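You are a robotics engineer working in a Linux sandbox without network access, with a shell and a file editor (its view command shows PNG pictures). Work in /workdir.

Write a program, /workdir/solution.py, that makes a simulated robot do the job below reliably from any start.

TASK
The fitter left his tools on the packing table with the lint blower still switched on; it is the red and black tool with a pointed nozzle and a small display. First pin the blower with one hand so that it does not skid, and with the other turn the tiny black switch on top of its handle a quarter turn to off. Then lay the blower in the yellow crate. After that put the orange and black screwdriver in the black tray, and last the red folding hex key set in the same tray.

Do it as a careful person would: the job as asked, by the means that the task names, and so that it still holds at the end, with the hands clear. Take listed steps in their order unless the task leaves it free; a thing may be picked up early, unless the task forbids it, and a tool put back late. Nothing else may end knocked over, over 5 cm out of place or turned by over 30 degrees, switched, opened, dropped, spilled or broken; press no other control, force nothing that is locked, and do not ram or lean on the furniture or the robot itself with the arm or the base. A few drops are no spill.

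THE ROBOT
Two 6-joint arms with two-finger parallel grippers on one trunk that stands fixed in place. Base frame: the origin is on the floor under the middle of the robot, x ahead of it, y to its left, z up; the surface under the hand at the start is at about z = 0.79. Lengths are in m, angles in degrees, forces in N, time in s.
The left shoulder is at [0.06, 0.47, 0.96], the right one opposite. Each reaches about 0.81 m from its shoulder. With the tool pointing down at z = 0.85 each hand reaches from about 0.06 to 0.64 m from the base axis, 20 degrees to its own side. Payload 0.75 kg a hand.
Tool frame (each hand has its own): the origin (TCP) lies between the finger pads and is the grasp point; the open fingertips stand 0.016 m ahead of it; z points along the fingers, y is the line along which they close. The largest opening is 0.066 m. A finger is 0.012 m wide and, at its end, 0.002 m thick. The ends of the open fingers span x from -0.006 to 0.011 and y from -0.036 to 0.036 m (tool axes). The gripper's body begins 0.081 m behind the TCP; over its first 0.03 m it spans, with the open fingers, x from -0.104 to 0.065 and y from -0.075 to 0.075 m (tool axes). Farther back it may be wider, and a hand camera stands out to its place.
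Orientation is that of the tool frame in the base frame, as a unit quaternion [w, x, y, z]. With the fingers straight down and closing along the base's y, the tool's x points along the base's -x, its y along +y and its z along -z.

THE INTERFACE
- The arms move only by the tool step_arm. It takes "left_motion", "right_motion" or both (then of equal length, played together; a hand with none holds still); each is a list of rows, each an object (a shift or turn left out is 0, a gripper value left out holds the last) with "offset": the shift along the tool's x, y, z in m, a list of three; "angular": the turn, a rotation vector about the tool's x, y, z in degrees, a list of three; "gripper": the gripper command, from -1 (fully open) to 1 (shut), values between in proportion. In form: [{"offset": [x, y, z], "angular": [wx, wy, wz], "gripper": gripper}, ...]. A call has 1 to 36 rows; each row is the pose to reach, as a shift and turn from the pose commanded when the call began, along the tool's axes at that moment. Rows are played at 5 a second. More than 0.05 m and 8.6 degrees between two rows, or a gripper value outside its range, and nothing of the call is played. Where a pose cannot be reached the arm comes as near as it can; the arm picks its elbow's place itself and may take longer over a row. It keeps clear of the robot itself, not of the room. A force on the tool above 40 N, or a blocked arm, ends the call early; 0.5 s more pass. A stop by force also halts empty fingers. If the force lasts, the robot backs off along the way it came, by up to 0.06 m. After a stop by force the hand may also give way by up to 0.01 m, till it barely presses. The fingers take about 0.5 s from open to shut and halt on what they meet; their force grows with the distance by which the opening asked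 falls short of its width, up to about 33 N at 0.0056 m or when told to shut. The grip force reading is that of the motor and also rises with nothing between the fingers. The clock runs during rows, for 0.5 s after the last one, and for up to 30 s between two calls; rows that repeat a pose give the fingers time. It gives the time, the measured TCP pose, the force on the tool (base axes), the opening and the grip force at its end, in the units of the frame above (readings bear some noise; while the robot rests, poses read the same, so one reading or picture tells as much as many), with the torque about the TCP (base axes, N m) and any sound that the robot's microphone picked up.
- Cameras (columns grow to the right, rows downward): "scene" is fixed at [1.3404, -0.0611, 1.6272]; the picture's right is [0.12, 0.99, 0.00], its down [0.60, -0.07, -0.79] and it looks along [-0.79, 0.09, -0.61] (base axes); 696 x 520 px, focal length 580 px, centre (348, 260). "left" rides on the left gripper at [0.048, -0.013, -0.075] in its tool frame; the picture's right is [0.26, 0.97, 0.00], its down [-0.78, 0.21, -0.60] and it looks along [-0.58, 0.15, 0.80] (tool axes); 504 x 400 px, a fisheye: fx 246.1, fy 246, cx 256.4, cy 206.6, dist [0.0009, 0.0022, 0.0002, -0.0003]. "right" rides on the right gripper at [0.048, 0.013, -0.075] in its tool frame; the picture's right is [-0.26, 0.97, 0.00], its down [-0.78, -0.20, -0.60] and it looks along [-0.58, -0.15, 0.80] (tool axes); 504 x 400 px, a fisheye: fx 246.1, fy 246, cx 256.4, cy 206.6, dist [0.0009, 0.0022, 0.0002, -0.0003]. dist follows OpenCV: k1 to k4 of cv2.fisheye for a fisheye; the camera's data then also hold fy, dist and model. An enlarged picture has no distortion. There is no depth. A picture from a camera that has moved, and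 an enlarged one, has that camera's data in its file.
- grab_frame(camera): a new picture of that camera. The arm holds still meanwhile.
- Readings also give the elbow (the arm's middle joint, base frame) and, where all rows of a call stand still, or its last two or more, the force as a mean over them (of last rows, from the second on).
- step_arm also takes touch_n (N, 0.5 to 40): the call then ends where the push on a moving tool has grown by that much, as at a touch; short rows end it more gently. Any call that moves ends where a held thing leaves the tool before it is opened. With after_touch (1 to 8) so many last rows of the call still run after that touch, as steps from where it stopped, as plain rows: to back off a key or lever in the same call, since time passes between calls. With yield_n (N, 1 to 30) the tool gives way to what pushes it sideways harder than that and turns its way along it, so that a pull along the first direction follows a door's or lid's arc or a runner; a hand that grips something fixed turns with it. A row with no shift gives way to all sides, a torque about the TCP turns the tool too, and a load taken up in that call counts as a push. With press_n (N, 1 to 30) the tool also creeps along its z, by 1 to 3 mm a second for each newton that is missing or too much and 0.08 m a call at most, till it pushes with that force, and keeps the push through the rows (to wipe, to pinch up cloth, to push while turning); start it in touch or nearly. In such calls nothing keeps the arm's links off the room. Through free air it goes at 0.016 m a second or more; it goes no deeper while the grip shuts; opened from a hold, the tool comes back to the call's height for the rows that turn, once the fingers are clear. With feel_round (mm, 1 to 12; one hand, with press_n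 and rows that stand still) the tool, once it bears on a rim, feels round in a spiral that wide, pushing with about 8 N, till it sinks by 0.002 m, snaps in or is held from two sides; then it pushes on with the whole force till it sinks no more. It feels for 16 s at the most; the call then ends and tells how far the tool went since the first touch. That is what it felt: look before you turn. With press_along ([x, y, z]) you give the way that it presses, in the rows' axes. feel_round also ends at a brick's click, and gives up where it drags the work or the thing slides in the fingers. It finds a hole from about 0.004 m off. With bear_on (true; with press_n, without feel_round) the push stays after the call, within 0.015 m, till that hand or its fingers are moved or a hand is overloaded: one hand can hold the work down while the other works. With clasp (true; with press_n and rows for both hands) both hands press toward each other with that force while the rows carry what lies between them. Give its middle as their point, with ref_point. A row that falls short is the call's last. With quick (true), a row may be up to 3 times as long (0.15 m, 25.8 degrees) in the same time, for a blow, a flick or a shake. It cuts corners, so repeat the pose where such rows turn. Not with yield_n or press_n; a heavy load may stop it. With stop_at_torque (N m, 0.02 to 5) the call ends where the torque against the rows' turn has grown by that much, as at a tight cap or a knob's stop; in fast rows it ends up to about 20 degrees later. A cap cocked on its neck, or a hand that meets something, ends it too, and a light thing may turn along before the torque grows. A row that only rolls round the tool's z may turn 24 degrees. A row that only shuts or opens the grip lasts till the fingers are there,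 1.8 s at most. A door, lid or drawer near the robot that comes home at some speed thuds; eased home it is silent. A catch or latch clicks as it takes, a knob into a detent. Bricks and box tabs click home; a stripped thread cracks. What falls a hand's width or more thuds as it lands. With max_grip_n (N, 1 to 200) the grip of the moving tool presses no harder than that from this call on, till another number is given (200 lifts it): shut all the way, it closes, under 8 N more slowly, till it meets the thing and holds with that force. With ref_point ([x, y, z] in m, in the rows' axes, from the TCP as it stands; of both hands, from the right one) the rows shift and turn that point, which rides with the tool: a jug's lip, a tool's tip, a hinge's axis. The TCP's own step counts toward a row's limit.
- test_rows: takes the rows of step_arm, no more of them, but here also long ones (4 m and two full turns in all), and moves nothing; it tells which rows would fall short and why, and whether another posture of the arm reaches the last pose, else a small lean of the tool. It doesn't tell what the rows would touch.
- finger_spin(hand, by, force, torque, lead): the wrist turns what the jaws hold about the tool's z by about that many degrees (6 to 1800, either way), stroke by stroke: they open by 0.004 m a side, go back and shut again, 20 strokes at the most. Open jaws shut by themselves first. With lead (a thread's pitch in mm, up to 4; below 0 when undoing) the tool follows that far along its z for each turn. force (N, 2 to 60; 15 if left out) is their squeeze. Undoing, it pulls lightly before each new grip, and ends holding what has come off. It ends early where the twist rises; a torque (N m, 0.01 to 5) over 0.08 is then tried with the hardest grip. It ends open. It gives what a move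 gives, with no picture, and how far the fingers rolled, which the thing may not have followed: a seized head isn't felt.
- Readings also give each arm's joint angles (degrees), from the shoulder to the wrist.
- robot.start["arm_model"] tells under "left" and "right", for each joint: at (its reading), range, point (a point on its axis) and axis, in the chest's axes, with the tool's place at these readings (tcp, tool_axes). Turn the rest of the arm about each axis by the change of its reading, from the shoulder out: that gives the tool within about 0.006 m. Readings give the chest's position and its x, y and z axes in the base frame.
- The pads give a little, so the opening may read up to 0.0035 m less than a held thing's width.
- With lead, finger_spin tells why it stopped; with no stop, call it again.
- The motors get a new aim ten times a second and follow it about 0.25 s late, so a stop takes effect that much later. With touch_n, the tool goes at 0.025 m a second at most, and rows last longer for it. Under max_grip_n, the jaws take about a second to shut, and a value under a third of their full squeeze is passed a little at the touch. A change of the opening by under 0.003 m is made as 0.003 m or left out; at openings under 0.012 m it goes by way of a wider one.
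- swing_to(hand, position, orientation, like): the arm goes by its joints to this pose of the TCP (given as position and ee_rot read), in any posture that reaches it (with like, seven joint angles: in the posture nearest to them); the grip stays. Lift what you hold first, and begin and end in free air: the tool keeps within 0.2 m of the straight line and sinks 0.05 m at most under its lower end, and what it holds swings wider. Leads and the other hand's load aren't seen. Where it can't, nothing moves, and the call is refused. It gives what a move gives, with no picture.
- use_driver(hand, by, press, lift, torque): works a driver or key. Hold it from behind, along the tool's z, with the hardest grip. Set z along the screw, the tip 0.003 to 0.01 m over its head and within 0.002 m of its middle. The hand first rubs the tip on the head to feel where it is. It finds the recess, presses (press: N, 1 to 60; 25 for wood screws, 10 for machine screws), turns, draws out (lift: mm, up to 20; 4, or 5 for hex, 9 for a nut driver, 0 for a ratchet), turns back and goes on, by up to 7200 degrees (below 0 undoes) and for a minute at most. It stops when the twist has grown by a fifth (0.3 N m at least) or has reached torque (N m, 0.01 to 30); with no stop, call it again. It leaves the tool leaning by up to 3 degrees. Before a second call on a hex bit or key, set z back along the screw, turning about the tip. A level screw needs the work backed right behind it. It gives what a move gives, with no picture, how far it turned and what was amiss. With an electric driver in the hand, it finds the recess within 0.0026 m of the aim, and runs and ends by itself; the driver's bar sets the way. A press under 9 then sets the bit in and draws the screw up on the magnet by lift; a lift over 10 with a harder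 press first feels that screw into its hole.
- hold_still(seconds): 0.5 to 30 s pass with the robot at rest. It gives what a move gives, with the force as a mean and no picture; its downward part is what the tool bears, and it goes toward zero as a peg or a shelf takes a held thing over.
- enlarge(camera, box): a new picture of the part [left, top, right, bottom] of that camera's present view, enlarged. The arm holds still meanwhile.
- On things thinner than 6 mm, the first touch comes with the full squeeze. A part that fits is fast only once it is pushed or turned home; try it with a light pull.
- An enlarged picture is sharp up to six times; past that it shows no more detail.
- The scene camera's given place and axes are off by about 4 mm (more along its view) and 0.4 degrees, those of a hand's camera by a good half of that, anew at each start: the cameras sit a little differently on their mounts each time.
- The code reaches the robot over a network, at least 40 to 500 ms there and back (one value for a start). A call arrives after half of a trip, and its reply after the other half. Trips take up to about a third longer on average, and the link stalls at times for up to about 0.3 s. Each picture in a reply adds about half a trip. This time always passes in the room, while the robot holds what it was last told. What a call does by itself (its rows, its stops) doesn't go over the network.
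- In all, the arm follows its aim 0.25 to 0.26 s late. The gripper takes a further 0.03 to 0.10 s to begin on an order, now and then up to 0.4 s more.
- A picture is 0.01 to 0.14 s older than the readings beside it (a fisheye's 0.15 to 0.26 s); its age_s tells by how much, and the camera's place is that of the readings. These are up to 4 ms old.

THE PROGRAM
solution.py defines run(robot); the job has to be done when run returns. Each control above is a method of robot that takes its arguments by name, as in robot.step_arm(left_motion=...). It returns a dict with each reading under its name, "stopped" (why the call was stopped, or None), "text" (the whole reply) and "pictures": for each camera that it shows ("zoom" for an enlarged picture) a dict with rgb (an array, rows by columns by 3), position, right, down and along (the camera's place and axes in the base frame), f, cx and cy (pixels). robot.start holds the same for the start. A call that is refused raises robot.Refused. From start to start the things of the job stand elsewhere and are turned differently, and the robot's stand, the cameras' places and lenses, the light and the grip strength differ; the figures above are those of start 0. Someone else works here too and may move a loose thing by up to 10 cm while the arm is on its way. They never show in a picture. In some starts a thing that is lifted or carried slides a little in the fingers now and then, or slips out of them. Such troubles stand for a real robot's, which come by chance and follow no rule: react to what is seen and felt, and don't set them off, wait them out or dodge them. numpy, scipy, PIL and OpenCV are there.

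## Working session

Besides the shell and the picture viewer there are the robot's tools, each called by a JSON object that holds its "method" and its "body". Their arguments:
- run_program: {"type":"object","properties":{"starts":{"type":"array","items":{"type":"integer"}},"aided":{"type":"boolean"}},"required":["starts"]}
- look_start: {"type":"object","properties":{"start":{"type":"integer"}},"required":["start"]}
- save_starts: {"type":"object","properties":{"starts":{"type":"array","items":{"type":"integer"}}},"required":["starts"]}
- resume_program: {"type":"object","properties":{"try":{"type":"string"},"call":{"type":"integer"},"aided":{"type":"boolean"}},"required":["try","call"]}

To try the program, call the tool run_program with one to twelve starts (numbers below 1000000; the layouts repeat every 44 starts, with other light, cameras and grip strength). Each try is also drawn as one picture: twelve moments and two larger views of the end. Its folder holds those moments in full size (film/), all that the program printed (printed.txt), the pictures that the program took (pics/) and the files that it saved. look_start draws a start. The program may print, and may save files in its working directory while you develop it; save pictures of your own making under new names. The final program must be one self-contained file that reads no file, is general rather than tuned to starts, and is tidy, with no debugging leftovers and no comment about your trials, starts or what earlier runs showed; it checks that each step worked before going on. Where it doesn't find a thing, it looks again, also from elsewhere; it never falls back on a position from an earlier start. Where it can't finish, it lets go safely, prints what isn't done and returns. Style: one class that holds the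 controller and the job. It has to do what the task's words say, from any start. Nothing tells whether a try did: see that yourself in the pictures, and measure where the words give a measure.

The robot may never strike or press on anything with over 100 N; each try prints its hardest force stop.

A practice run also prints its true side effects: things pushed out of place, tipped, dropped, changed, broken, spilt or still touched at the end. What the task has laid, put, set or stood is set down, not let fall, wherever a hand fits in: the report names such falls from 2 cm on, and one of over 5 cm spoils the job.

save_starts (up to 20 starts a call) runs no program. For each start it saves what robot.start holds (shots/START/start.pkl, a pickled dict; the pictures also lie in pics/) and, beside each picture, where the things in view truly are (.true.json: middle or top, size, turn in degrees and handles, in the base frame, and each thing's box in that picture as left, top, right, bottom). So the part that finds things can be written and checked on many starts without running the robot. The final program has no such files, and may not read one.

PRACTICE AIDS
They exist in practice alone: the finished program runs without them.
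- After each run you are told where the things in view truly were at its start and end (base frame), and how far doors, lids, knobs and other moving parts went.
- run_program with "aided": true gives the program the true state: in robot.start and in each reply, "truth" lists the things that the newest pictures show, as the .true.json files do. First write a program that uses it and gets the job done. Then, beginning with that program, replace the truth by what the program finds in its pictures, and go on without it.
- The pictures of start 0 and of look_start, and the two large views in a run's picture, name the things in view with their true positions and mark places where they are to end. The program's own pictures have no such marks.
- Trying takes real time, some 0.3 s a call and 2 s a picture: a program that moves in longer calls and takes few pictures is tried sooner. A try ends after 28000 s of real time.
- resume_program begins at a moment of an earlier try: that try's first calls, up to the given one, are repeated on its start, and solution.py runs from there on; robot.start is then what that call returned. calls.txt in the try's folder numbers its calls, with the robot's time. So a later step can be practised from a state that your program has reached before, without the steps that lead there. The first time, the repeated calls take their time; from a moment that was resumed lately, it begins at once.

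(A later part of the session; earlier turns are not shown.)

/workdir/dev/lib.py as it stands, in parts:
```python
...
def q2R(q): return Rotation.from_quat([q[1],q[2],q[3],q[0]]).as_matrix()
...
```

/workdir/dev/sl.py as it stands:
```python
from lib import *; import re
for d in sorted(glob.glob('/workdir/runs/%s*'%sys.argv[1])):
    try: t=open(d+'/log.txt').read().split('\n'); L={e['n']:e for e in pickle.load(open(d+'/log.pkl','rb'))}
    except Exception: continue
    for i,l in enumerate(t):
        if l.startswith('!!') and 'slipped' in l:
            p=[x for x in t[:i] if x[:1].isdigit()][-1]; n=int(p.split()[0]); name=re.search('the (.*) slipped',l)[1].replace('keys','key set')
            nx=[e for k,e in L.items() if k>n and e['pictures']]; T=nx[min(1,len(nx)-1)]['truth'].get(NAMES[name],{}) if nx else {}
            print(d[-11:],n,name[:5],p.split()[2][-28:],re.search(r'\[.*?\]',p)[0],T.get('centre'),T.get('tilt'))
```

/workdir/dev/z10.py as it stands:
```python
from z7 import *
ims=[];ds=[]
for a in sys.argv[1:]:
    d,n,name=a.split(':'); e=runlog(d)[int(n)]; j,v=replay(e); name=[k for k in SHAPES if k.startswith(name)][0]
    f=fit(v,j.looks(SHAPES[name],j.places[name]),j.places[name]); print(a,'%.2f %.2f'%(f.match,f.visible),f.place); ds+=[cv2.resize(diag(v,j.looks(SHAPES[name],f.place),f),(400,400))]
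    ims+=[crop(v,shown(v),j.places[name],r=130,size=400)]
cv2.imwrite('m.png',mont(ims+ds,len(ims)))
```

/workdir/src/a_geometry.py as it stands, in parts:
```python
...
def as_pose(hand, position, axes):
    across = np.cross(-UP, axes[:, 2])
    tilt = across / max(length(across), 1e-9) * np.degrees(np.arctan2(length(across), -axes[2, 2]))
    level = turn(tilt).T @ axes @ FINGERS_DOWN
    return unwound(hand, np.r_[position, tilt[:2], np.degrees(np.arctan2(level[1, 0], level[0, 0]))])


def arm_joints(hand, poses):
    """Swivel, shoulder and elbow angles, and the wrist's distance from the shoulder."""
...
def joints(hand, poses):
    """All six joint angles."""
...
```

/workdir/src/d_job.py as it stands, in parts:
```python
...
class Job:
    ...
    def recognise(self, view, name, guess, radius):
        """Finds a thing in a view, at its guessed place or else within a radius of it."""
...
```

{"method": "run_program", "body": {"starts": [15,16,17,18,21,22,24,25,26,27,28,29], "aided": true}}

```text
start 15: the program ran to its end; ended at 392 s after 181 calls; force stops 0; side effects: none; picture: runs/013_start15/film.png
truly, at the start (base frame, m): lint blower middle [0.399, -0.14, 0.807], turned -89.0 degrees; lint blower switch middle [0.397, -0.058, 0.835], turned to 90.0 degrees (shut 0.0, open 90.0); steamed yarn crate top [0.485, 0.306, 0.794], turned -63.0 degrees; cross screwdriver middle [0.35, -0.556, 0.805], turned 97.0 degrees; condensate tray top [0.609, -0.662, 0.794], turned 104.0 degrees; hex key set middle [0.47, -0.379, 0.804], turned -163.0 degrees; steamed yarn crate middle [0.485, 0.306, 0.84], turned -63.0 degrees
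truly, at the end (base frame, m): lint blower middle [0.504, 0.289, 0.811], turned -64.0 degrees; lint blower switch middle [0.467, 0.363, 0.839], turned to 0.0 degrees (shut 0.0, open 90.0); steamed yarn crate top [0.485, 0.306, 0.794], turned -63.0 degrees; cross screwdriver middle [0.577, -0.67, 0.809], turned -92.0 degrees; condensate tray top [0.609, -0.662, 0.794], turned 104.0 degrees; hex key set middle [0.647, -0.704, 0.808], turned 119.0 degrees; steamed yarn crate middle [0.485, 0.306, 0.84], turned -63.0 degrees
truly, parts that move: lint blower switch turns from 0 (shut) to 90 (open) degrees: 90 at the start, -0 to 90 on the way, 0 at the end
Trying again: the hex key set slipped out of the right hand.
Trying again: the hex key set slipped out of the right hand.
Done.
t392

start 16: the program ran to its end; ended at 312 s after 156 calls; force stops 0; side effects: none; picture: runs/013_start16/film.png
truly, at the start (base frame, m): lint blower middle [0.363, 0.05, 0.807], turned -154.0 degrees; lint blower switch middle [0.437, 0.087, 0.835], turned to 90.0 degrees (shut 0.0, open 90.0); steamed yarn crate top [0.484, 0.481, 0.794], turned 172.0 degrees; cross screwdriver middle [0.325, -0.206, 0.805], turned -14.0 degrees; condensate tray top [0.539, -0.402, 0.794], turned -95.0 degrees; hex key set middle [0.662, -0.169, 0.804], turned -177.0 degrees; condensate tray middle [0.539, -0.402, 0.82], turned -95.0 degrees
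truly, at the end (base frame, m): lint blower middle [0.509, 0.487, 0.811], turned 171.0 degrees; lint blower switch middle [0.591, 0.474, 0.839], turned to 0.0 degrees (shut 0.0, open 90.0); steamed yarn crate top [0.484, 0.481, 0.794], turned 172.0 degrees; cross screwdriver middle [0.572, -0.403, 0.809], turned 70.0 degrees; condensate tray top [0.539, -0.401, 0.794], turned -95.0 degrees; hex key set middle [0.517, -0.366, 0.808], turned 70.0 degrees
truly, parts that move: lint blower switch turns from 0 (shut) to 90 (open) degrees: 90 at the start, -0 to 90 on the way, 0 at the end
Trying again: the blower is somewhere else now.
Trying again: the blower is somewhere else now.
Done.
t312

start 17: the program ran to its end; ended at 358 s after 151 calls; force stops 0; side effects: none; picture: runs/013_start17/film.png
truly, at the start (base frame, m): lint blower middle [0.431, -0.217, 0.807], turned -86.0 degrees; lint blower switch middle [0.426, -0.134, 0.835], turned to 90.0 degrees (shut 0.0, open 90.0); steamed yarn crate top [0.442, 0.218, 0.794], turned 150.0 degrees; cross screwdriver middle [0.285, -0.499, 0.805], turned 93.0 degrees; condensate tray top [0.508, -0.614, 0.794], turned 90.0 degrees; hex key set middle [0.569, -0.38, 0.804], turned 60.0 degrees; steamed yarn crate middle [0.442, 0.218, 0.84], turned 150.0 degrees; condensate tray middle [0.508, -0.614, 0.82], turned 90.0 degrees
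truly, at the end (base frame, m): lint blower middle [0.467, 0.216, 0.811], turned -30.0 degrees; lint blower switch middle [0.396, 0.258, 0.839], turned to 0.0 degrees (shut 0.0, open 90.0); steamed yarn crate top [0.442, 0.218, 0.794], turned 150.0 degrees; cross screwdriver middle [0.477, -0.613, 0.809], turned 106.0 degrees; condensate tray top [0.509, -0.614, 0.794], turned 90.0 degrees; hex key set middle [0.536, -0.581, 0.808], turned -75.0 degrees; steamed yarn crate middle [0.442, 0.218, 0.84], turned 150.0 degrees
truly, parts that move: lint blower switch turns from 0 (shut) to 90 (open) degrees: 90 at the start, -0 to 90 on the way, 0 at the end
Done.
t358

start 18: the program ran to its end; ended at 275 s after 131 calls; force stops 0; side effects: none; picture: runs/013_start18/film.png
truly, at the start (base frame, m): lint blower middle [0.44, 0.006, 0.807], turned -80.0 degrees; lint blower switch middle [0.425, 0.087, 0.835], turned to 90.0 degrees (shut 0.0, open 90.0); steamed yarn crate top [0.601, 0.372, 0.794], turned -95.0 degrees; cross screwdriver middle [0.301, -0.25, 0.805], turned -76.0 degrees; condensate tray top [0.586, -0.503, 0.794], turned 21.0 degrees; hex key set middle [0.449, -0.187, 0.804], turned 0.0 degrees; condensate tray middle [0.586, -0.503, 0.82], turned 21.0 degrees
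truly, at the end (base frame, m): lint blower middle [0.6, 0.353, 0.811], turned -65.0 degrees; lint blower switch middle [0.565, 0.428, 0.839], turned to 0.0 degrees (shut 0.0, open 90.0); steamed yarn crate top [0.601, 0.372, 0.794], turned -95.0 degrees; cross screwdriver middle [0.576, -0.471, 0.809], turned 34.0 degrees; condensate tray top [0.587, -0.503, 0.794], turned 21.0 degrees; hex key set middle [0.629, -0.513, 0.808], turned 22.0 degrees
truly, parts that move: lint blower switch turns from 0 (shut) to 90 (open) degrees: 90 at the start, -0 to 90 on the way, 0 at the end
Done.
t275

start 21: the program ran to its end; ended at 171 s after 83 calls; force stops 0; side effects: none; picture: runs/013_start21/film.png
truly, at the start (base frame, m): lint blower middle [0.411, 0.003, 0.807], turned -120.0 degrees; lint blower switch middle [0.452, 0.075, 0.835], turned to 90.0 degrees (shut 0.0, open 90.0); steamed yarn crate top [0.512, 0.429, 0.794], turned 132.0 degrees; cross screwdriver middle [0.316, -0.269, 0.805], turned 101.0 degrees; condensate tray top [0.608, -0.477, 0.794], turned 12.0 degrees; hex key set middle [0.522, -0.188, 0.804], turned 4.0 degrees; condensate tray middle [0.608, -0.477, 0.82], turned 12.0 degrees
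truly, at the end (base frame, m): lint blower middle [0.412, 0.004, 0.807], turned -120.0 degrees; lint blower switch middle [0.453, 0.076, 0.835], turned to 90.0 degrees (shut 0.0, open 90.0); steamed yarn crate top [0.512, 0.429, 0.794], turned 132.0 degrees; cross screwdriver middle [0.316, -0.269, 0.805], turned 101.0 degrees; condensate tray top [0.608, -0.477, 0.794], turned 12.0 degrees; hex key set middle [0.522, -0.188, 0.804], turned 4.0 degrees
truly, parts that move: lint blower switch turns from 0 (shut) to 90 (open) degrees: 90 at the start, 90 to 90 on the way, 90 at the end
Trying again: the blower is somewhere else now.
Trying again: the blower is somewhere else now.
Trying again: the blower is somewhere else now.
Trying again: the blower is somewhere else now.
Trying again: the blower is somewhere else now.
Trying again: the blower is somewhere else now.
Not done: switch off the blower, put the blower in the crate, put the screwdriver in the tray, put the hex key set in the tray.
t171

start 22: the program ran to its end; ended at 482 s after 254 calls; force stops 4, the hardest at 40 N; side effects: none; picture: runs/013_start22/film.png
truly, at the start (base frame, m): lint blower middle [0.463, -0.068, 0.807], turned -108.0 degrees; lint blower switch middle [0.488, 0.011, 0.835], turned to 90.0 degrees (shut 0.0, open 90.0); steamed yarn crate top [0.473, 0.389, 0.794], turned -74.0 degrees; cross screwdriver middle [0.343, -0.418, 0.805], turned -95.0 degrees; condensate tray top [0.537, -0.523, 0.794], turned -73.0 degrees; hex key set middle [0.63, -0.172, 0.804], turned -153.0 degrees
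truly, at the end (base frame, m): lint blower middle [0.505, 0.377, 0.811], turned -59.0 degrees; lint blower switch middle [0.462, 0.448, 0.839], turned to 0.0 degrees (shut 0.0, open 90.0); steamed yarn crate top [0.473, 0.389, 0.794], turned -75.0 degrees; cross screwdriver middle [0.503, -0.531, 0.809], turned 128.0 degrees; condensate tray top [0.537, -0.523, 0.794], turned -73.0 degrees; hex key set middle [0.546, -0.469, 0.808], turned 124.0 degrees; steamed yarn crate middle [0.473, 0.389, 0.84], turned -75.0 degrees
truly, parts that move: lint blower switch turns from 0 (shut) to 90 (open) degrees: 90 at the start, -0 to 90 on the way, 0 at the end
Trying again: the blower is somewhere else now.
Trying again: the blower is somewhere else now.
Trying again: the left hand was held up.
Trying again: the right hand does not see the tray lying still.
Done.
t482

start 24: the program ran to its end; ended at 279 s after 159 calls; force stops 3, the hardest at 40 N; side effects: none; picture: runs/013_start24/film.png
truly, at the start (base frame, m): lint blower middle [0.564, 0.063, 0.807], turned -78.0 degrees; lint blower switch middle [0.547, 0.144, 0.835], turned to 90.0 degrees (shut 0.0, open 90.0); steamed yarn crate top [0.465, 0.44, 0.794], turned 15.0 degrees; cross screwdriver middle [0.394, -0.156, 0.805], turned 10.0 degrees; condensate tray top [0.474, -0.389, 0.794], turned -80.0 degrees; hex key set middle [0.603, -0.127, 0.804], turned 176.0 degrees; condensate tray middle [0.474, -0.389, 0.82], turned -80.0 degrees
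truly, at the end (base frame, m): lint blower middle [0.452, 0.419, 0.811], turned 15.0 degrees; lint blower switch middle [0.372, 0.398, 0.839], turned to 0.0 degrees (shut 0.0, open 90.0); steamed yarn crate top [0.465, 0.44, 0.794], turned 15.0 degrees; cross screwdriver middle [0.509, -0.382, 0.809], turned 83.0 degrees; condensate tray top [0.475, -0.389, 0.794], turned -80.0 degrees; hex key set middle [0.454, -0.344, 0.808], turned -79.0 degrees; condensate tray middle [0.475, -0.389, 0.82], turned -80.0 degrees
truly, parts that move: lint blower switch turns from 0 (shut) to 90 (open) degrees: 90 at the start, -0 to 90 on the way, 0 at the end
Done.
t279

start 25: the program ran to its end; ended at 204 s after 127 calls; force stops 0; side effects: none; picture: runs/013_start25/film.png
truly, at the start (base frame, m): lint blower middle [0.374, 0.043, 0.807], turned -123.0 degrees; lint blower switch middle [0.42, 0.112, 0.835], turned to 90.0 degrees (shut 0.0, open 90.0); steamed yarn crate top [0.454, 0.375, 0.794], turned -180.0 degrees; cross screwdriver middle [0.311, -0.401, 0.805], turned -75.0 degrees; condensate tray top [0.539, -0.516, 0.794], turned -4.0 degrees; hex key set middle [0.63, -0.178, 0.804], turned -163.0 degrees; steamed yarn crate middle [0.454, 0.375, 0.84], turned -180.0 degrees
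truly, at the end (base frame, m): lint blower middle [0.444, 0.362, 0.811], turned 0.0 degrees; lint blower switch middle [0.361, 0.361, 0.839], turned to 0.0 degrees (shut 0.0, open 90.0); steamed yarn crate top [0.454, 0.375, 0.794], turned -179.0 degrees; cross screwdriver middle [0.541, -0.548, 0.809], turned -18.0 degrees; condensate tray top [0.541, -0.516, 0.794], turned -4.0 degrees; hex key set middle [0.59, -0.505, 0.808], turned 176.0 degrees; steamed yarn crate middle [0.454, 0.375, 0.84], turned -179.0 degrees
truly, parts that move: lint blower switch turns from 0 (shut) to 90 (open) degrees: 90 at the start, -0 to 90 on the way, 0 at the end
Done.
t204

start 26: the program ran to its end; ended at 312 s after 181 calls; force stops 0; side effects: none; picture: runs/013_start26/film.png
truly, at the start (base frame, m): lint blower middle [0.426, 0.075, 0.807], turned -78.0 degrees; lint blower switch middle [0.408, 0.156, 0.835], turned to 90.0 degrees (shut 0.0, open 90.0); steamed yarn crate top [0.417, 0.499, 0.794], turned 161.0 degrees; cross screwdriver middle [0.305, -0.127, 0.805], turned 163.0 degrees; condensate tray top [0.489, -0.357, 0.794], turned -121.0 degrees; hex key set middle [0.627, -0.075, 0.804], turned 7.0 degrees; condensate tray middle [0.489, -0.357, 0.82], turned -121.0 degrees
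truly, at the end (base frame, m): lint blower middle [0.399, 0.493, 0.811], turned -19.0 degrees; lint blower switch middle [0.321, 0.519, 0.839], turned to 0.0 degrees (shut 0.0, open 90.0); steamed yarn crate top [0.417, 0.499, 0.794], turned 161.0 degrees; cross screwdriver middle [0.463, -0.339, 0.809], turned -135.0 degrees; condensate tray top [0.489, -0.357, 0.794], turned -121.0 degrees; hex key set middle [0.485, -0.394, 0.808], turned 46.0 degrees; condensate tray middle [0.489, -0.357, 0.82], turned -121.0 degrees
truly, parts that move: lint blower switch turns from 0 (shut) to 90 (open) degrees: 90 at the start, -0 to 90 on the way, 0 at the end
Trying again: the blower is somewhere else now.
Trying again: the blower slipped out of the left hand.
Trying again: the hex key set slipped out of the right hand.
Trying again: the hex key set slipped out of the right hand.
Done.
t312

start 27: the program ran to its end; ended at 288 s after 169 calls; force stops 0; side effects: none; picture: runs/013_start27/film.png
truly, at the start (base frame, m): lint blower middle [0.379, -0.167, 0.807], turned -155.0 degrees; lint blower switch middle [0.454, -0.132, 0.835], turned to 90.0 degrees (shut 0.0, open 90.0); steamed yarn crate top [0.465, 0.293, 0.794], turned -90.0 degrees; cross screwdriver middle [0.285, -0.368, 0.805], turned -131.0 degrees; condensate tray top [0.579, -0.518, 0.794], turned 141.0 degrees; hex key set middle [0.543, -0.268, 0.804], turned 88.0 degrees; steamed yarn crate middle [0.465, 0.293, 0.84], turned -90.0 degrees; condensate tray middle [0.579, -0.518, 0.82], turned 141.0 degrees
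truly, at the end (base frame, m): lint blower middle [0.482, 0.274, 0.811], turned -90.0 degrees; lint blower switch middle [0.482, 0.357, 0.839], turned to 0.0 degrees (shut 0.0, open 90.0); steamed yarn crate top [0.465, 0.293, 0.794], turned -90.0 degrees; cross screwdriver middle [0.56, -0.545, 0.809], turned 157.0 degrees; condensate tray top [0.58, -0.518, 0.794], turned 141.0 degrees; hex key set middle [0.569, -0.478, 0.808], turned -24.0 degrees; steamed yarn crate middle [0.465, 0.293, 0.84], turned -90.0 degrees
truly, parts that move: lint blower switch turns from 0 (shut) to 90 (open) degrees: 90 at the start, -0 to 90 on the way, 0 at the end
Trying again: the blower is somewhere else now.
Trying again: the screwdriver slipped out of the right hand.
Done.
t288

start 28: the program ran to its end; ended at 277 s after 145 calls; force stops 0; side effects: none; picture: runs/013_start28/film.png
truly, at the start (base frame, m): lint blower middle [0.369, 0.037, 0.807], turned -111.0 degrees; lint blower switch middle [0.398, 0.114, 0.835], turned to 90.0 degrees (shut 0.0, open 90.0); steamed yarn crate top [0.436, 0.364, 0.794], turned 175.0 degrees; cross screwdriver middle [0.267, -0.242, 0.805], turned -81.0 degrees; condensate tray top [0.553, -0.348, 0.794], turned 28.0 degrees; hex key set middle [0.568, -0.012, 0.804], turned -173.0 degrees; steamed yarn crate middle [0.436, 0.364, 0.84], turned 175.0 degrees; condensate tray middle [0.553, -0.348, 0.82], turned 28.0 degrees
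truly, at the end (base frame, m): lint blower middle [0.464, 0.376, 0.811], turned -4.0 degrees; lint blower switch middle [0.381, 0.381, 0.839], turned to 0.0 degrees (shut 0.0, open 90.0); steamed yarn crate top [0.436, 0.364, 0.794], turned 175.0 degrees; cross screwdriver middle [0.545, -0.309, 0.809], turned -166.0 degrees; condensate tray top [0.555, -0.346, 0.794], turned 28.0 degrees; hex key set middle [0.528, -0.366, 0.808], turned -167.0 degrees; steamed yarn crate middle [0.436, 0.364, 0.84], turned 175.0 degrees
truly, parts that move: lint blower switch turns from 0 (shut) to 90 (open) degrees: 90 at the start, -0 to 90 on the way, 0 at the end
Done.
t277

start 29: the program ran to its end; ended at 291 s after 139 calls; force stops 3, the hardest at 40 N; side effects: none; picture: runs/013_start29/film.png
truly, at the start (base frame, m): lint blower middle [0.429, -0.009, 0.807], turned -100.0 degrees; lint blower switch middle [0.442, 0.072, 0.835], turned to 90.0 degrees (shut 0.0, open 90.0); steamed yarn crate top [0.454, 0.38, 0.794], turned -170.0 degrees; cross screwdriver middle [0.312, -0.404, 0.805], turned -98.0 degrees; condensate tray top [0.511, -0.507, 0.794], turned 65.0 degrees; hex key set middle [0.579, -0.222, 0.804], turned -92.0 degrees; steamed yarn crate middle [0.454, 0.38, 0.84], turned -170.0 degrees
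truly, at the end (base frame, m): lint blower middle [0.477, 0.388, 0.811], turned 9.0 degrees; lint blower switch middle [0.396, 0.376, 0.839], turned to 0.0 degrees (shut 0.0, open 90.0); steamed yarn crate top [0.454, 0.38, 0.794], turned -170.0 degrees; cross screwdriver middle [0.483, -0.493, 0.809], turned -130.0 degrees; condensate tray top [0.511, -0.507, 0.794], turned 65.0 degrees; hex key set middle [0.517, -0.549, 0.808], turned -130.0 degrees; steamed yarn crate middle [0.454, 0.38, 0.84], turned -170.0 degrees
truly, parts that move: lint blower switch turns from 0 (shut) to 90 (open) degrees: 90 at the start, -0 to 90 on the way, 0 at the end
Done.
t291
```

```bash
cd /workdir; sed -n 1,34p runs/013_start21/log.txt | cut -c1-150; for s in 22 24 29; do echo == $s; grep -B1 -A1 "stops so far: [0-9], the hardest at 40 N" runs/013_start$s/log.txt | grep -A1 -B1 "STOP" | sed 's/stops so far.*N//' | cut -c1-160; done
```

```text
1 t2.1 swing L 0 [152 237 1075][6 2 -68] F[5 -11 6] Tz0.04 w66.0/0 
2 t3.8 swing R 0 [153 -236 1074][-6 2 68] F[6 13 6] Tz-0.02 w66.0/0 
   survey ['crate', 'tray', 'blower', 'screwdriver', 'hex key set']crate[516.0 418.0 131.7 -0.0]err[4.0 -11.0 -0.3] tray[607.0 -495.2 12.0 -0.0]err[-1
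7 t13.6 switch_off/locate/<genexpr>/look_at/travel/move L 14 [515 419 984][0 1 -7] F[-17 2 -5] Tz-0.07 w66.0/0  err[-0.6 0.9 -6.5]
   recognise #8 crate [513.7 427.8 138.8 -3.5] tilt[-0.1 -2.6] m1.00 v0.47 err[1.7 -1.2 6.8]
   recognise #9 crate [513.4 427.9 138.7 -3.6] tilt[-0.1 -2.7] m0.99 v0.47 err[1.4 -1.1 6.7]
10 t18.9 switch_off/locate/<genexpr>/look_at/park/travel/move L 14 [152 239 1076][5 2 -68] F[-1 5 -7] Tz0.00 w66.0/0  err[1.8 -0.7 -3.8]
11 t22.0 switch_off/locate/<genexpr>/look_at/travel/move R 11 [352 -91 983][22 -16 52] F[-11 -12 -3] Tz0.08 w66.0/0  err[-1.0 -0.9 -7.3]
   recognise #12 blower [409.6 14.0 242.9 2.8] tilt[0.3 -1.6] m0.95 v1.00 err[-1.4 11.0 2.9]
   recognise #13 blower [407.4 15.9 242.7 4.5] tilt[-0.5 -2.3] m0.96 v1.00 err[-3.6 12.9 2.7]
   plan_switch 2.8 [21 -9 47][35 35 202][-82 0 63][0 0 45]
14 t27.8 switch_off/pin/approach/travel/move R 11 [278 -35 938][15 -47 85] F[-1 -16 1] Tz0.25 w66.0/0  err[-0.5 -0.9 -1.9]
   recognise #15 blower [393.4 31.7 244.1 7.9] tilt[0.0 -0.7] m0.90 v0.97 err[-17.6 28.7 4.1]
16 t31.0 switch_off/pin/approach/go/move R 8 [331 2 883][16 -48 86] F[-6 -16 4] Tz-0.34 w66.0/0  err[-1.1 0.9 0.2]
   recognise #17 blower [392.6 27.3 244.2 5.7] tilt[-0.5 -0.8] m0.86 v0.88 err[-18.4 24.3 4.2]
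   recognise #19 blower [392.7 27.4 244.3 5.3] tilt[-0.5 -0.9] m0.86 v0.87 err[-18.3 24.4 4.3]
20 t35.7 switch_off/pin/set_fingers R 2 [332 4 884][17 -48 87] F[-3 -12 4] Tz0.07 w0.0/26 
21 t38.3 switch_off/pin/settle/move R 8 [375 12 855][16 -48 87] F[-7 -16 4] Tz-0.18 w0.0/26  err[-0.5 0.2 0.8]
22 t40.2 switch_off/pin/move R 5 [375 12 844][16 -48 87] F[-6 -17 4] Tz0.15 w0.0/25  err[-0.4 0.2 -0.5]
23 t43.2 switch_off/pin R 10 [378 16 840][17 -49 87] F[-6 -14 14] Tz-0.33 w0.0/26 
   recognise #24 blower [394.6 24.6 244.2 1.9] tilt[-0.4 -1.6] m0.96 v0.34 err[-17.4 21.6 4.2]
   check_pin [-6.8 -1.4 1.5]
25 t47.3 switch_off/approach/travel/move L 12 [427 101 959][-0 -0 -71] F[-17 16 -6] Tz0.01 w66.0/0  err[-1.6 -0.9 2.8]
   recognise #26 blower [427.6 -7.5 247.1 -2.3] tilt[-1.1 -0.5] m0.88 v0.72 err[15.6 -10.5 7.1]
   recognise #28 blower [427.2 -7.0 247.1 -3.0] tilt[-1.3 -0.7] m0.89 v0.72 err[15.2 -10.0 7.1]
!! the blower is somewhere else now
29 t55.2 recover/park/travel/move L 12 [149 237 1076][5 2 -69] F[0 1 -8] Tz-0.01 w66.0/0  err[-0.6 -2.6 -4.4]
30 t58.4 recover/park/withdraw/rise/go/move R 11 [377 16 936][17 -49 87] F[1 -1 -10] Tz0.31 w0.0/26  err[-1.4 -0.9 -24.2]
31 t59.6 recover/park/withdraw/swing R 0 [377 15 934][17 -49 87] F[3 3 6] Tz-0.12 w0.0/26 
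32 t63.2 recover/park/travel/move R 13 [152 -240 1077][-5 2 69] F[-1 2 -11] Tz0.03 w65.8/0  err[2.0 -0.4 -2.6]
   plan_switch 4.8 [21 -5 49][20 35 218][-82 0 63][0 0 45]
33 t67.7 switch_off/pin/approach/travel/move R 13 [348 -73 936][24 -32 105] F[-8 -12 2] Tz-0.22 w65.8/0  err[-0.1 1.5 2.0]
   recognise #34 blower [397.1 22.4 244.4 4.8] tilt[0.0 -1.5] m0.92 v0.98 err[-14.9 18.4 4.4]
   recognise #36 blower [396.8 22.0 244.3 6.2] tilt[-0.2 -1.5] m0.93 v0.98 err[-15.2 18.0 4.3]
== 22
   review_hold #95 m0.88 hold[-14 0 24][0 -10 0] truetilt 1
96 t169.6 stow/carry/travel/move L 28 [298 -72 849][-9 -0 -101] F[2 -1 -2] Tz-0.02 w55.8/33 STOP the force on the tool passed its limit at 40   err[-189.0 -461.
   ease 0.554
97 t171.1 stow/carry/travel/move L 28 [297 -70 840][-10 -0 -101] F[-9 21 -6] Tz-0.01 w55.8/33 STOP the force on the tool passed its limit at 40   err[-190.7 -45
   ease 0.539
98 t172.6 stow/carry/travel/move L 27 [296 -68 830][-11 -1 -100] F[-9 21 -5] Tz0.01 w55.9/32 STOP the force on the tool passed its limit at 40   err[-191.5 -457
   ease 0.524
99 t174.1 stow/carry/travel/move L 29 [296 -68 832][-13 -2 -100] F[-10 22 -5] Tz-0.02 w55.9/33 STOP the force on the tool passed its limit at 40   err[-191.8 -4
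!! the left hand was held up
== 24
61 t108.2 stow/pick/set_fingers L 2 [558 97 813][-15 -8 -80] F[-7 6 4] Tz-0.11 w56.3/33 
62 t109.7 stow/pick/rise/go/move L 8 [556 98 813][-15 -8 -80] F[-1 1 0] Tz-0.08 w56.3/33 STOP the force on the tool passed its limit at 40   err[-2.3 1.4 -44.8]
   ease 0.555
63 t111.0 stow/pick/rise/go/move L 8 [554 99 815][-17 -10 -80] F[-23 16 -2] Tz0.03 w56.3/32 STOP the force on the tool passed its limit at 40   err[-3.8 2.7 -42
   ease 0.540
64 t112.4 stow/pick/rise/go/move L 8 [554 100 815][-20 -14 -80] F[-18 12 -1] Tz0.11 w56.0/32 STOP the force on the tool passed its limit at 40   err[-3.9 3.6 -4
   ease 0.525
== 29
   review_hold #63 m0.89 hold[-15 0 26][0 -8 0] truetilt 1
64 t118.5 stow/carry/travel/move L 24 [424 20 833][-8 3 -95] F[-4 3 -1] Tz-0.02 w55.8/33 STOP the force on the tool passed its limit at 40   err[-31.2 -371.1 -1
   ease 0.554
65 t120.0 stow/carry/travel/move L 25 [422 22 828][-9 2 -96] F[-20 23 -3] Tz0.05 w55.8/33 STOP the force on the tool passed its limit at 40   err[-33.3 -368.8 -
   ease 0.539
66 t121.7 stow/carry/travel/move L 25 [422 22 832][-12 -0 -96] F[-13 16 -2] Tz0.02 w55.8/33 STOP the force on the tool passed its limit at 40   err[-33.0 -368.4
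   ease 0.524
```

```bash
cd /workdir/dev; python - <<'E'
from lib import *
for d,ns in (('013_start22',range(94,104)),('013_start24',range(61,67)),('013_start29',range(62,68)),('011_start39',range(100,220))):
    L=pickle.load(open(f'../runs/{d}/log.pkl','rb')); print(d)
    for e in L:
        if e['n'] in ns and e['control']=='step_arm' and (d[:3]=='013' or '40 N' in str(e['now']['stopped'])):
            h='left' if 'left_motion' in e['kw'] else 'right'; n=e['now']; P=as_pose(h,n[h+'_position'],q2R(n[h+'_ee_rot'])); rows=e['kw'][h+'_motion']
            print(e['n'],e['where'][-22:],str(n['stopped'])[:24],'span %.3f'%arm_joints(h,P)[1],joints(h,P).round(0)[:5],np.round(n[h+'_force']),[ (np.array(r['offset'])*1000).round().astype(int).tolist() for r in rows[:3]])
E
```

```text
013_start22
94 stow/pick/rise/go/move None span 0.571 [-65. -28.  39.  -4.  70.] [  0.   0. -14.] [[-6, 2, -22], [-6, 2, -27], [-11, 5, -43]]
96 stow/carry/travel/move stopped in row 4 (left h span 0.569 [-65. -29.  40.  -4.  70.] [ 2. -1. -2.] [[5, -3, 8], [3, -2, -4], [2, 0, -27]]
97 stow/carry/travel/move stopped in row 3 (left h span 0.563 [-65. -29.  43.  -4.  67.] [-9. 21. -6.] [[-12, 5, -37], [-13, 5, -49], [-12, 6, -73]]
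98 stow/carry/travel/move stopped in row 3 (left h span 0.555 [-65. -30.  47.  -4.  62.] [-9. 21. -5.] [[-12, 7, -37], [-13, 7, -49], [-19, 9, -80]]
99 stow/carry/travel/move stopped in row 4 (left h span 0.547 [-65. -32.  51.  -5.  59.] [-10.  22.  -5.] [[-13, 7, -36], [-15, 8, -42], [-15, 8, -49]]
100 side/carry/travel/move None span 0.526 [-62. -41.  60.  -6.  59.] [ 3. -4.  2.] [[-14, 8, -36], [-16, 9, -47], [-19, 9, -68]]
102 side/carry/travel/move None span 0.521 [-62. -40.  61.  -6.  58.] [ 2. -4.  3.] [[-14, 3, -36], [-15, 3, -44], [-7, -1, -46]]
103 aside/set_down/go/move None span 0.519 [-62. -39.  62.  -7.  56.] [ 3. -5.  2.] [[1, 0, 3], [2, 0, 10], [3, -1, 13]]
013_start24
61 stow/pick/set_fingers None span 0.571 [-34. -24.  39.  -9.  60.] [-7.  6.  4.] [[0, 0, 0], [0, 0, 0]]
62 stow/pick/rise/go/move stopped in row 4 (left h span 0.570 [-34. -24.  40.  -9.  60.] [-1.  1.  0.] [[-14, 8, -30], [-15, 9, -35], [-13, 5, -40]]
63 stow/pick/rise/go/move stopped in row 4 (left h span 0.559 [-34. -27.  45. -10.  54.] [-23.  16.  -2.] [[-14, 9, -32], [-15, 9, -37], [-23, 14, -53]]
64 stow/pick/rise/go/move stopped in row 4 (left h span 0.543 [-34. -30.  53. -12.  45.] [-18.  12.  -1.] [[-15, 10, -31], [-16, 10, -35], [-26, 17, -51]]
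65 stow/pick/rise/go/move None span 0.525 [-34. -38.  60. -15.  37.] [ 24. -16. -11.] [[-17, 10, -29], [-20, 11, -33], [-30, 19, -48]]
013_start29
62 stow/pick/rise/go/move None span 0.570 [-48. -26.  39.  -8.  73.] [  9. -10. -12.] [[-2, 0, -8], [-3, 0, -18], [-6, 0, -29]]
64 stow/carry/travel/move stopped in row 4 (left h span 0.569 [-48. -27.  40.  -8.  73.] [-4.  3. -1.] [[3, -2, 12], [1, -2, 0], [-4, -3, -27]]
65 stow/carry/travel/move stopped in row 3 (left h span 0.561 [-48. -29.  44.  -8.  69.] [-20.  23.  -3.] [[-10, 5, -31], [-11, 4, -44], [-14, 2, -69]]
66 stow/carry/travel/move stopped in row 4 (left h span 0.547 [-48. -32.  51.  -9.  62.] [-13.  16.  -2.] [[-10, 6, -31], [-12, 5, -44], [-15, 4, -69]]
67 stow/carry/travel/move None span 0.424 [-13. -72.  91.   3.  63.] [19. -6. -2.] [[-12, 8, -30], [-14, 8, -43], [-18, 8, -70]]
011_start39
206 stow/carry/travel/move stopped in row 4 (right  span 0.591 [  1. -26.  25.  -0.  88.] [-32.   0.  -7.] [[-5, 1, 0], [-6, 2, -1], [-6, 1, -23]]
```

```bash
cd /workdir; grep -B12 -A3 "does not see the tray" runs/013_start22/log.txt | sed 's/stops so far.*N//' | cut -c1-150; grep -B7 "does not see the tray" runs/011_start39/log.txt | sed 's/stops so far.*N//'| cut -c1-150; grep -c "recognise.*\(tray\|crate\) None" runs/013*/log.txt | tr '\n' ' '; cd dev; python sum.py 013_start1 | sed 's/MOVED  ball [0-9]*//'; python sl.py 013
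```

```text
156 t291.2 stow/pick/rise/go/move R 8 [335 -365 850][-7 3 78] F[-1 -0 -11] Tz0.02 w31.9/33   err[-0.3 -0.2 -4.6]
   review_hold #157 m0.98 hold[-58 0 17][-0 -11 180] truetilt 22
158 t300.6 stow/carry/travel/move R 30 [555 -575 900][10 -3 -90] F[-24 6 -4] Tz-0.06 w31.9/33   err[-2.9 -0.8 3.9]
   review_hold #159 m0.99 hold[-59 0 17][-0 -10 180] truetilt 20
   recognise #160 tray [547.6 -519.5 104.4 1.3] tilt[5.9 0.1] m0.98 v0.26 err[10.6 3.5 -2.6]
161 t306.4 stow/carry/travel/move R 11 [544 -579 902][8 0 -60] F[-23 6 -4] Tz-0.01 w31.9/33   err[-0.3 -0.4 0.3]
   review_hold #162 m0.99 hold[-59 0 17][-0 -11 180] truetilt 23
   recognise #163 tray [549.8 -518.9 104.4 1.8] tilt[5.7 1.1] m1.00 v0.24 err[12.8 4.1 -2.6]
164 t315.9 stow/carry/travel/move R 29 [516 -468 899][-10 1 89] F[2 -0 5] Tz-0.06 w31.9/33   err[-2.3 0.6 -3.9]
   review_hold #165 m1.00 hold[-59 0 17][-0 -10 180] truetilt 21
   recognise #166 tray None
   recognise #168 tray None
!! the right hand does not see the tray lying still
170 t327.5 recover/put_aside/carry/travel/move R 16 [334 -342 849][-10 3 75] F[3 1 6] Tz-0.04 w31.3/31   err[-0.8 1.4 -3.5]
   review_hold #171 m0.96 hold[-59 0 17][-0 -13 180] truetilt 19
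172 t332.0 recover/put_aside/carry/travel/move R 7 [335 -344 840][-13 4 75] F[4 2 6] Tz-0.08 w31.3/31   err[-0.5 -0.5 -2.7]
174 t374.8 stow/pick/set_fingers R 2 [476 -228 813][-6 -15 -14] F[-8 -4 5] Tz0.05 w35.7/25  
175 t377.1 stow/pick/rise/go/move R 7 [475 -228 842][-6 -14 -14] F[2 2 -11] Tz0.02 w35.7/25   err[-1.1 0.0 -5.4]
   review_hold #176 m0.93 hold[1 0 22][0 -13 0] truetilt 1
177 t383.6 stow/carry/travel/move R 17 [657 -459 900][11 -7 58] F[-36 3 -6] Tz-0.12 w35.7/25   err[-3.2 -0.4 -9.2]
   review_hold #178 m0.82 hold[1 0 21][0 -15 0] truetilt 4
   recognise #179 tray None
   recognise #181 tray None
!! the right hand does not see the tray lying still
runs/013_start15/log.txt:0 runs/013_start16/log.txt:0 runs/013_start17/log.txt:9 runs/013_start18/log.txt:0 runs/013_start21/log.txt:0 runs/013_start22/log.txt:3 runs/013_start24/log.txt:1 runs/013_start25/log.txt:6 runs/013_start26/log.txt:0 runs/013_start27/log.txt:2 runs/013_start28/log.txt:6 runs/013_start29/log.txt:0 15  skid 1/2 sw0 w8.5 pin[-3.8 2.9 -3.0] mk45,135,135 m0.64 none0 hold0.65 stops0 mv1
16  skid 1/1 sw0 w8.6 pin[0.9 2.5 -0.1] mk45,135,135 m0.74 none3 hold0.78 stops0 mv1
17  skid 3/-1 sw0 w8.7 pin[-3.8 1.6 -1.9] mk45,135,110 m0.65 none9 hold0.84 stops0 mv1
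18  skid 1/1 sw0 w8.6 pin[-4.4 4.2 -1.4] mk45,135,135 m0.67 none0 hold0.86 stops0 mv0
013_start15 139 hex k stow/carry/travel/move [514 -452 899] [0.482, -0.421, 0.808] 90
013_start15 155 hex k stow/carry/travel/move [526 -484 922] [0.52, -0.406, 0.804] 0
013_start26 68 blowe stow/carry/travel/move [400 207 901] [0.398, 0.152, 0.807] 0
013_start26 139 hex k /put_aside/carry/travel/move [476 -98 879] [0.515, -0.067, 0.804] 0
013_start26 155 hex k stow/carry/travel/move [501 -190 922] [0.502, -0.133, 0.804] 0
013_start27 117 screw stow/pick/rise/go/move [323 -327 860] [0.294, -0.367, 0.805] 0
```

```bash
cd /workdir; grep -h read_switch runs/013*/log.txt | grep -v "a45\|a135" | cut -c1-70; cd dev; python z10.py 013_start22:166:tray 011_start39:179:tray 2>&1 | tail -4
```

```text
   read_switch #94 c0.47 a110 [-1.1 0.4] truth 0.0
   read_switch #78 None truth 0.0
013_start22:166:tray 0.52 0.35 [  0.536  -0.521 107.21    0.003  -0.   ]
{0: np.float64(0.52)}
011_start39:179:tray 0.42 0.41 [  0.642  -0.432 106.031   0.01   -0.   ]
{0: np.float64(0.45)}
```

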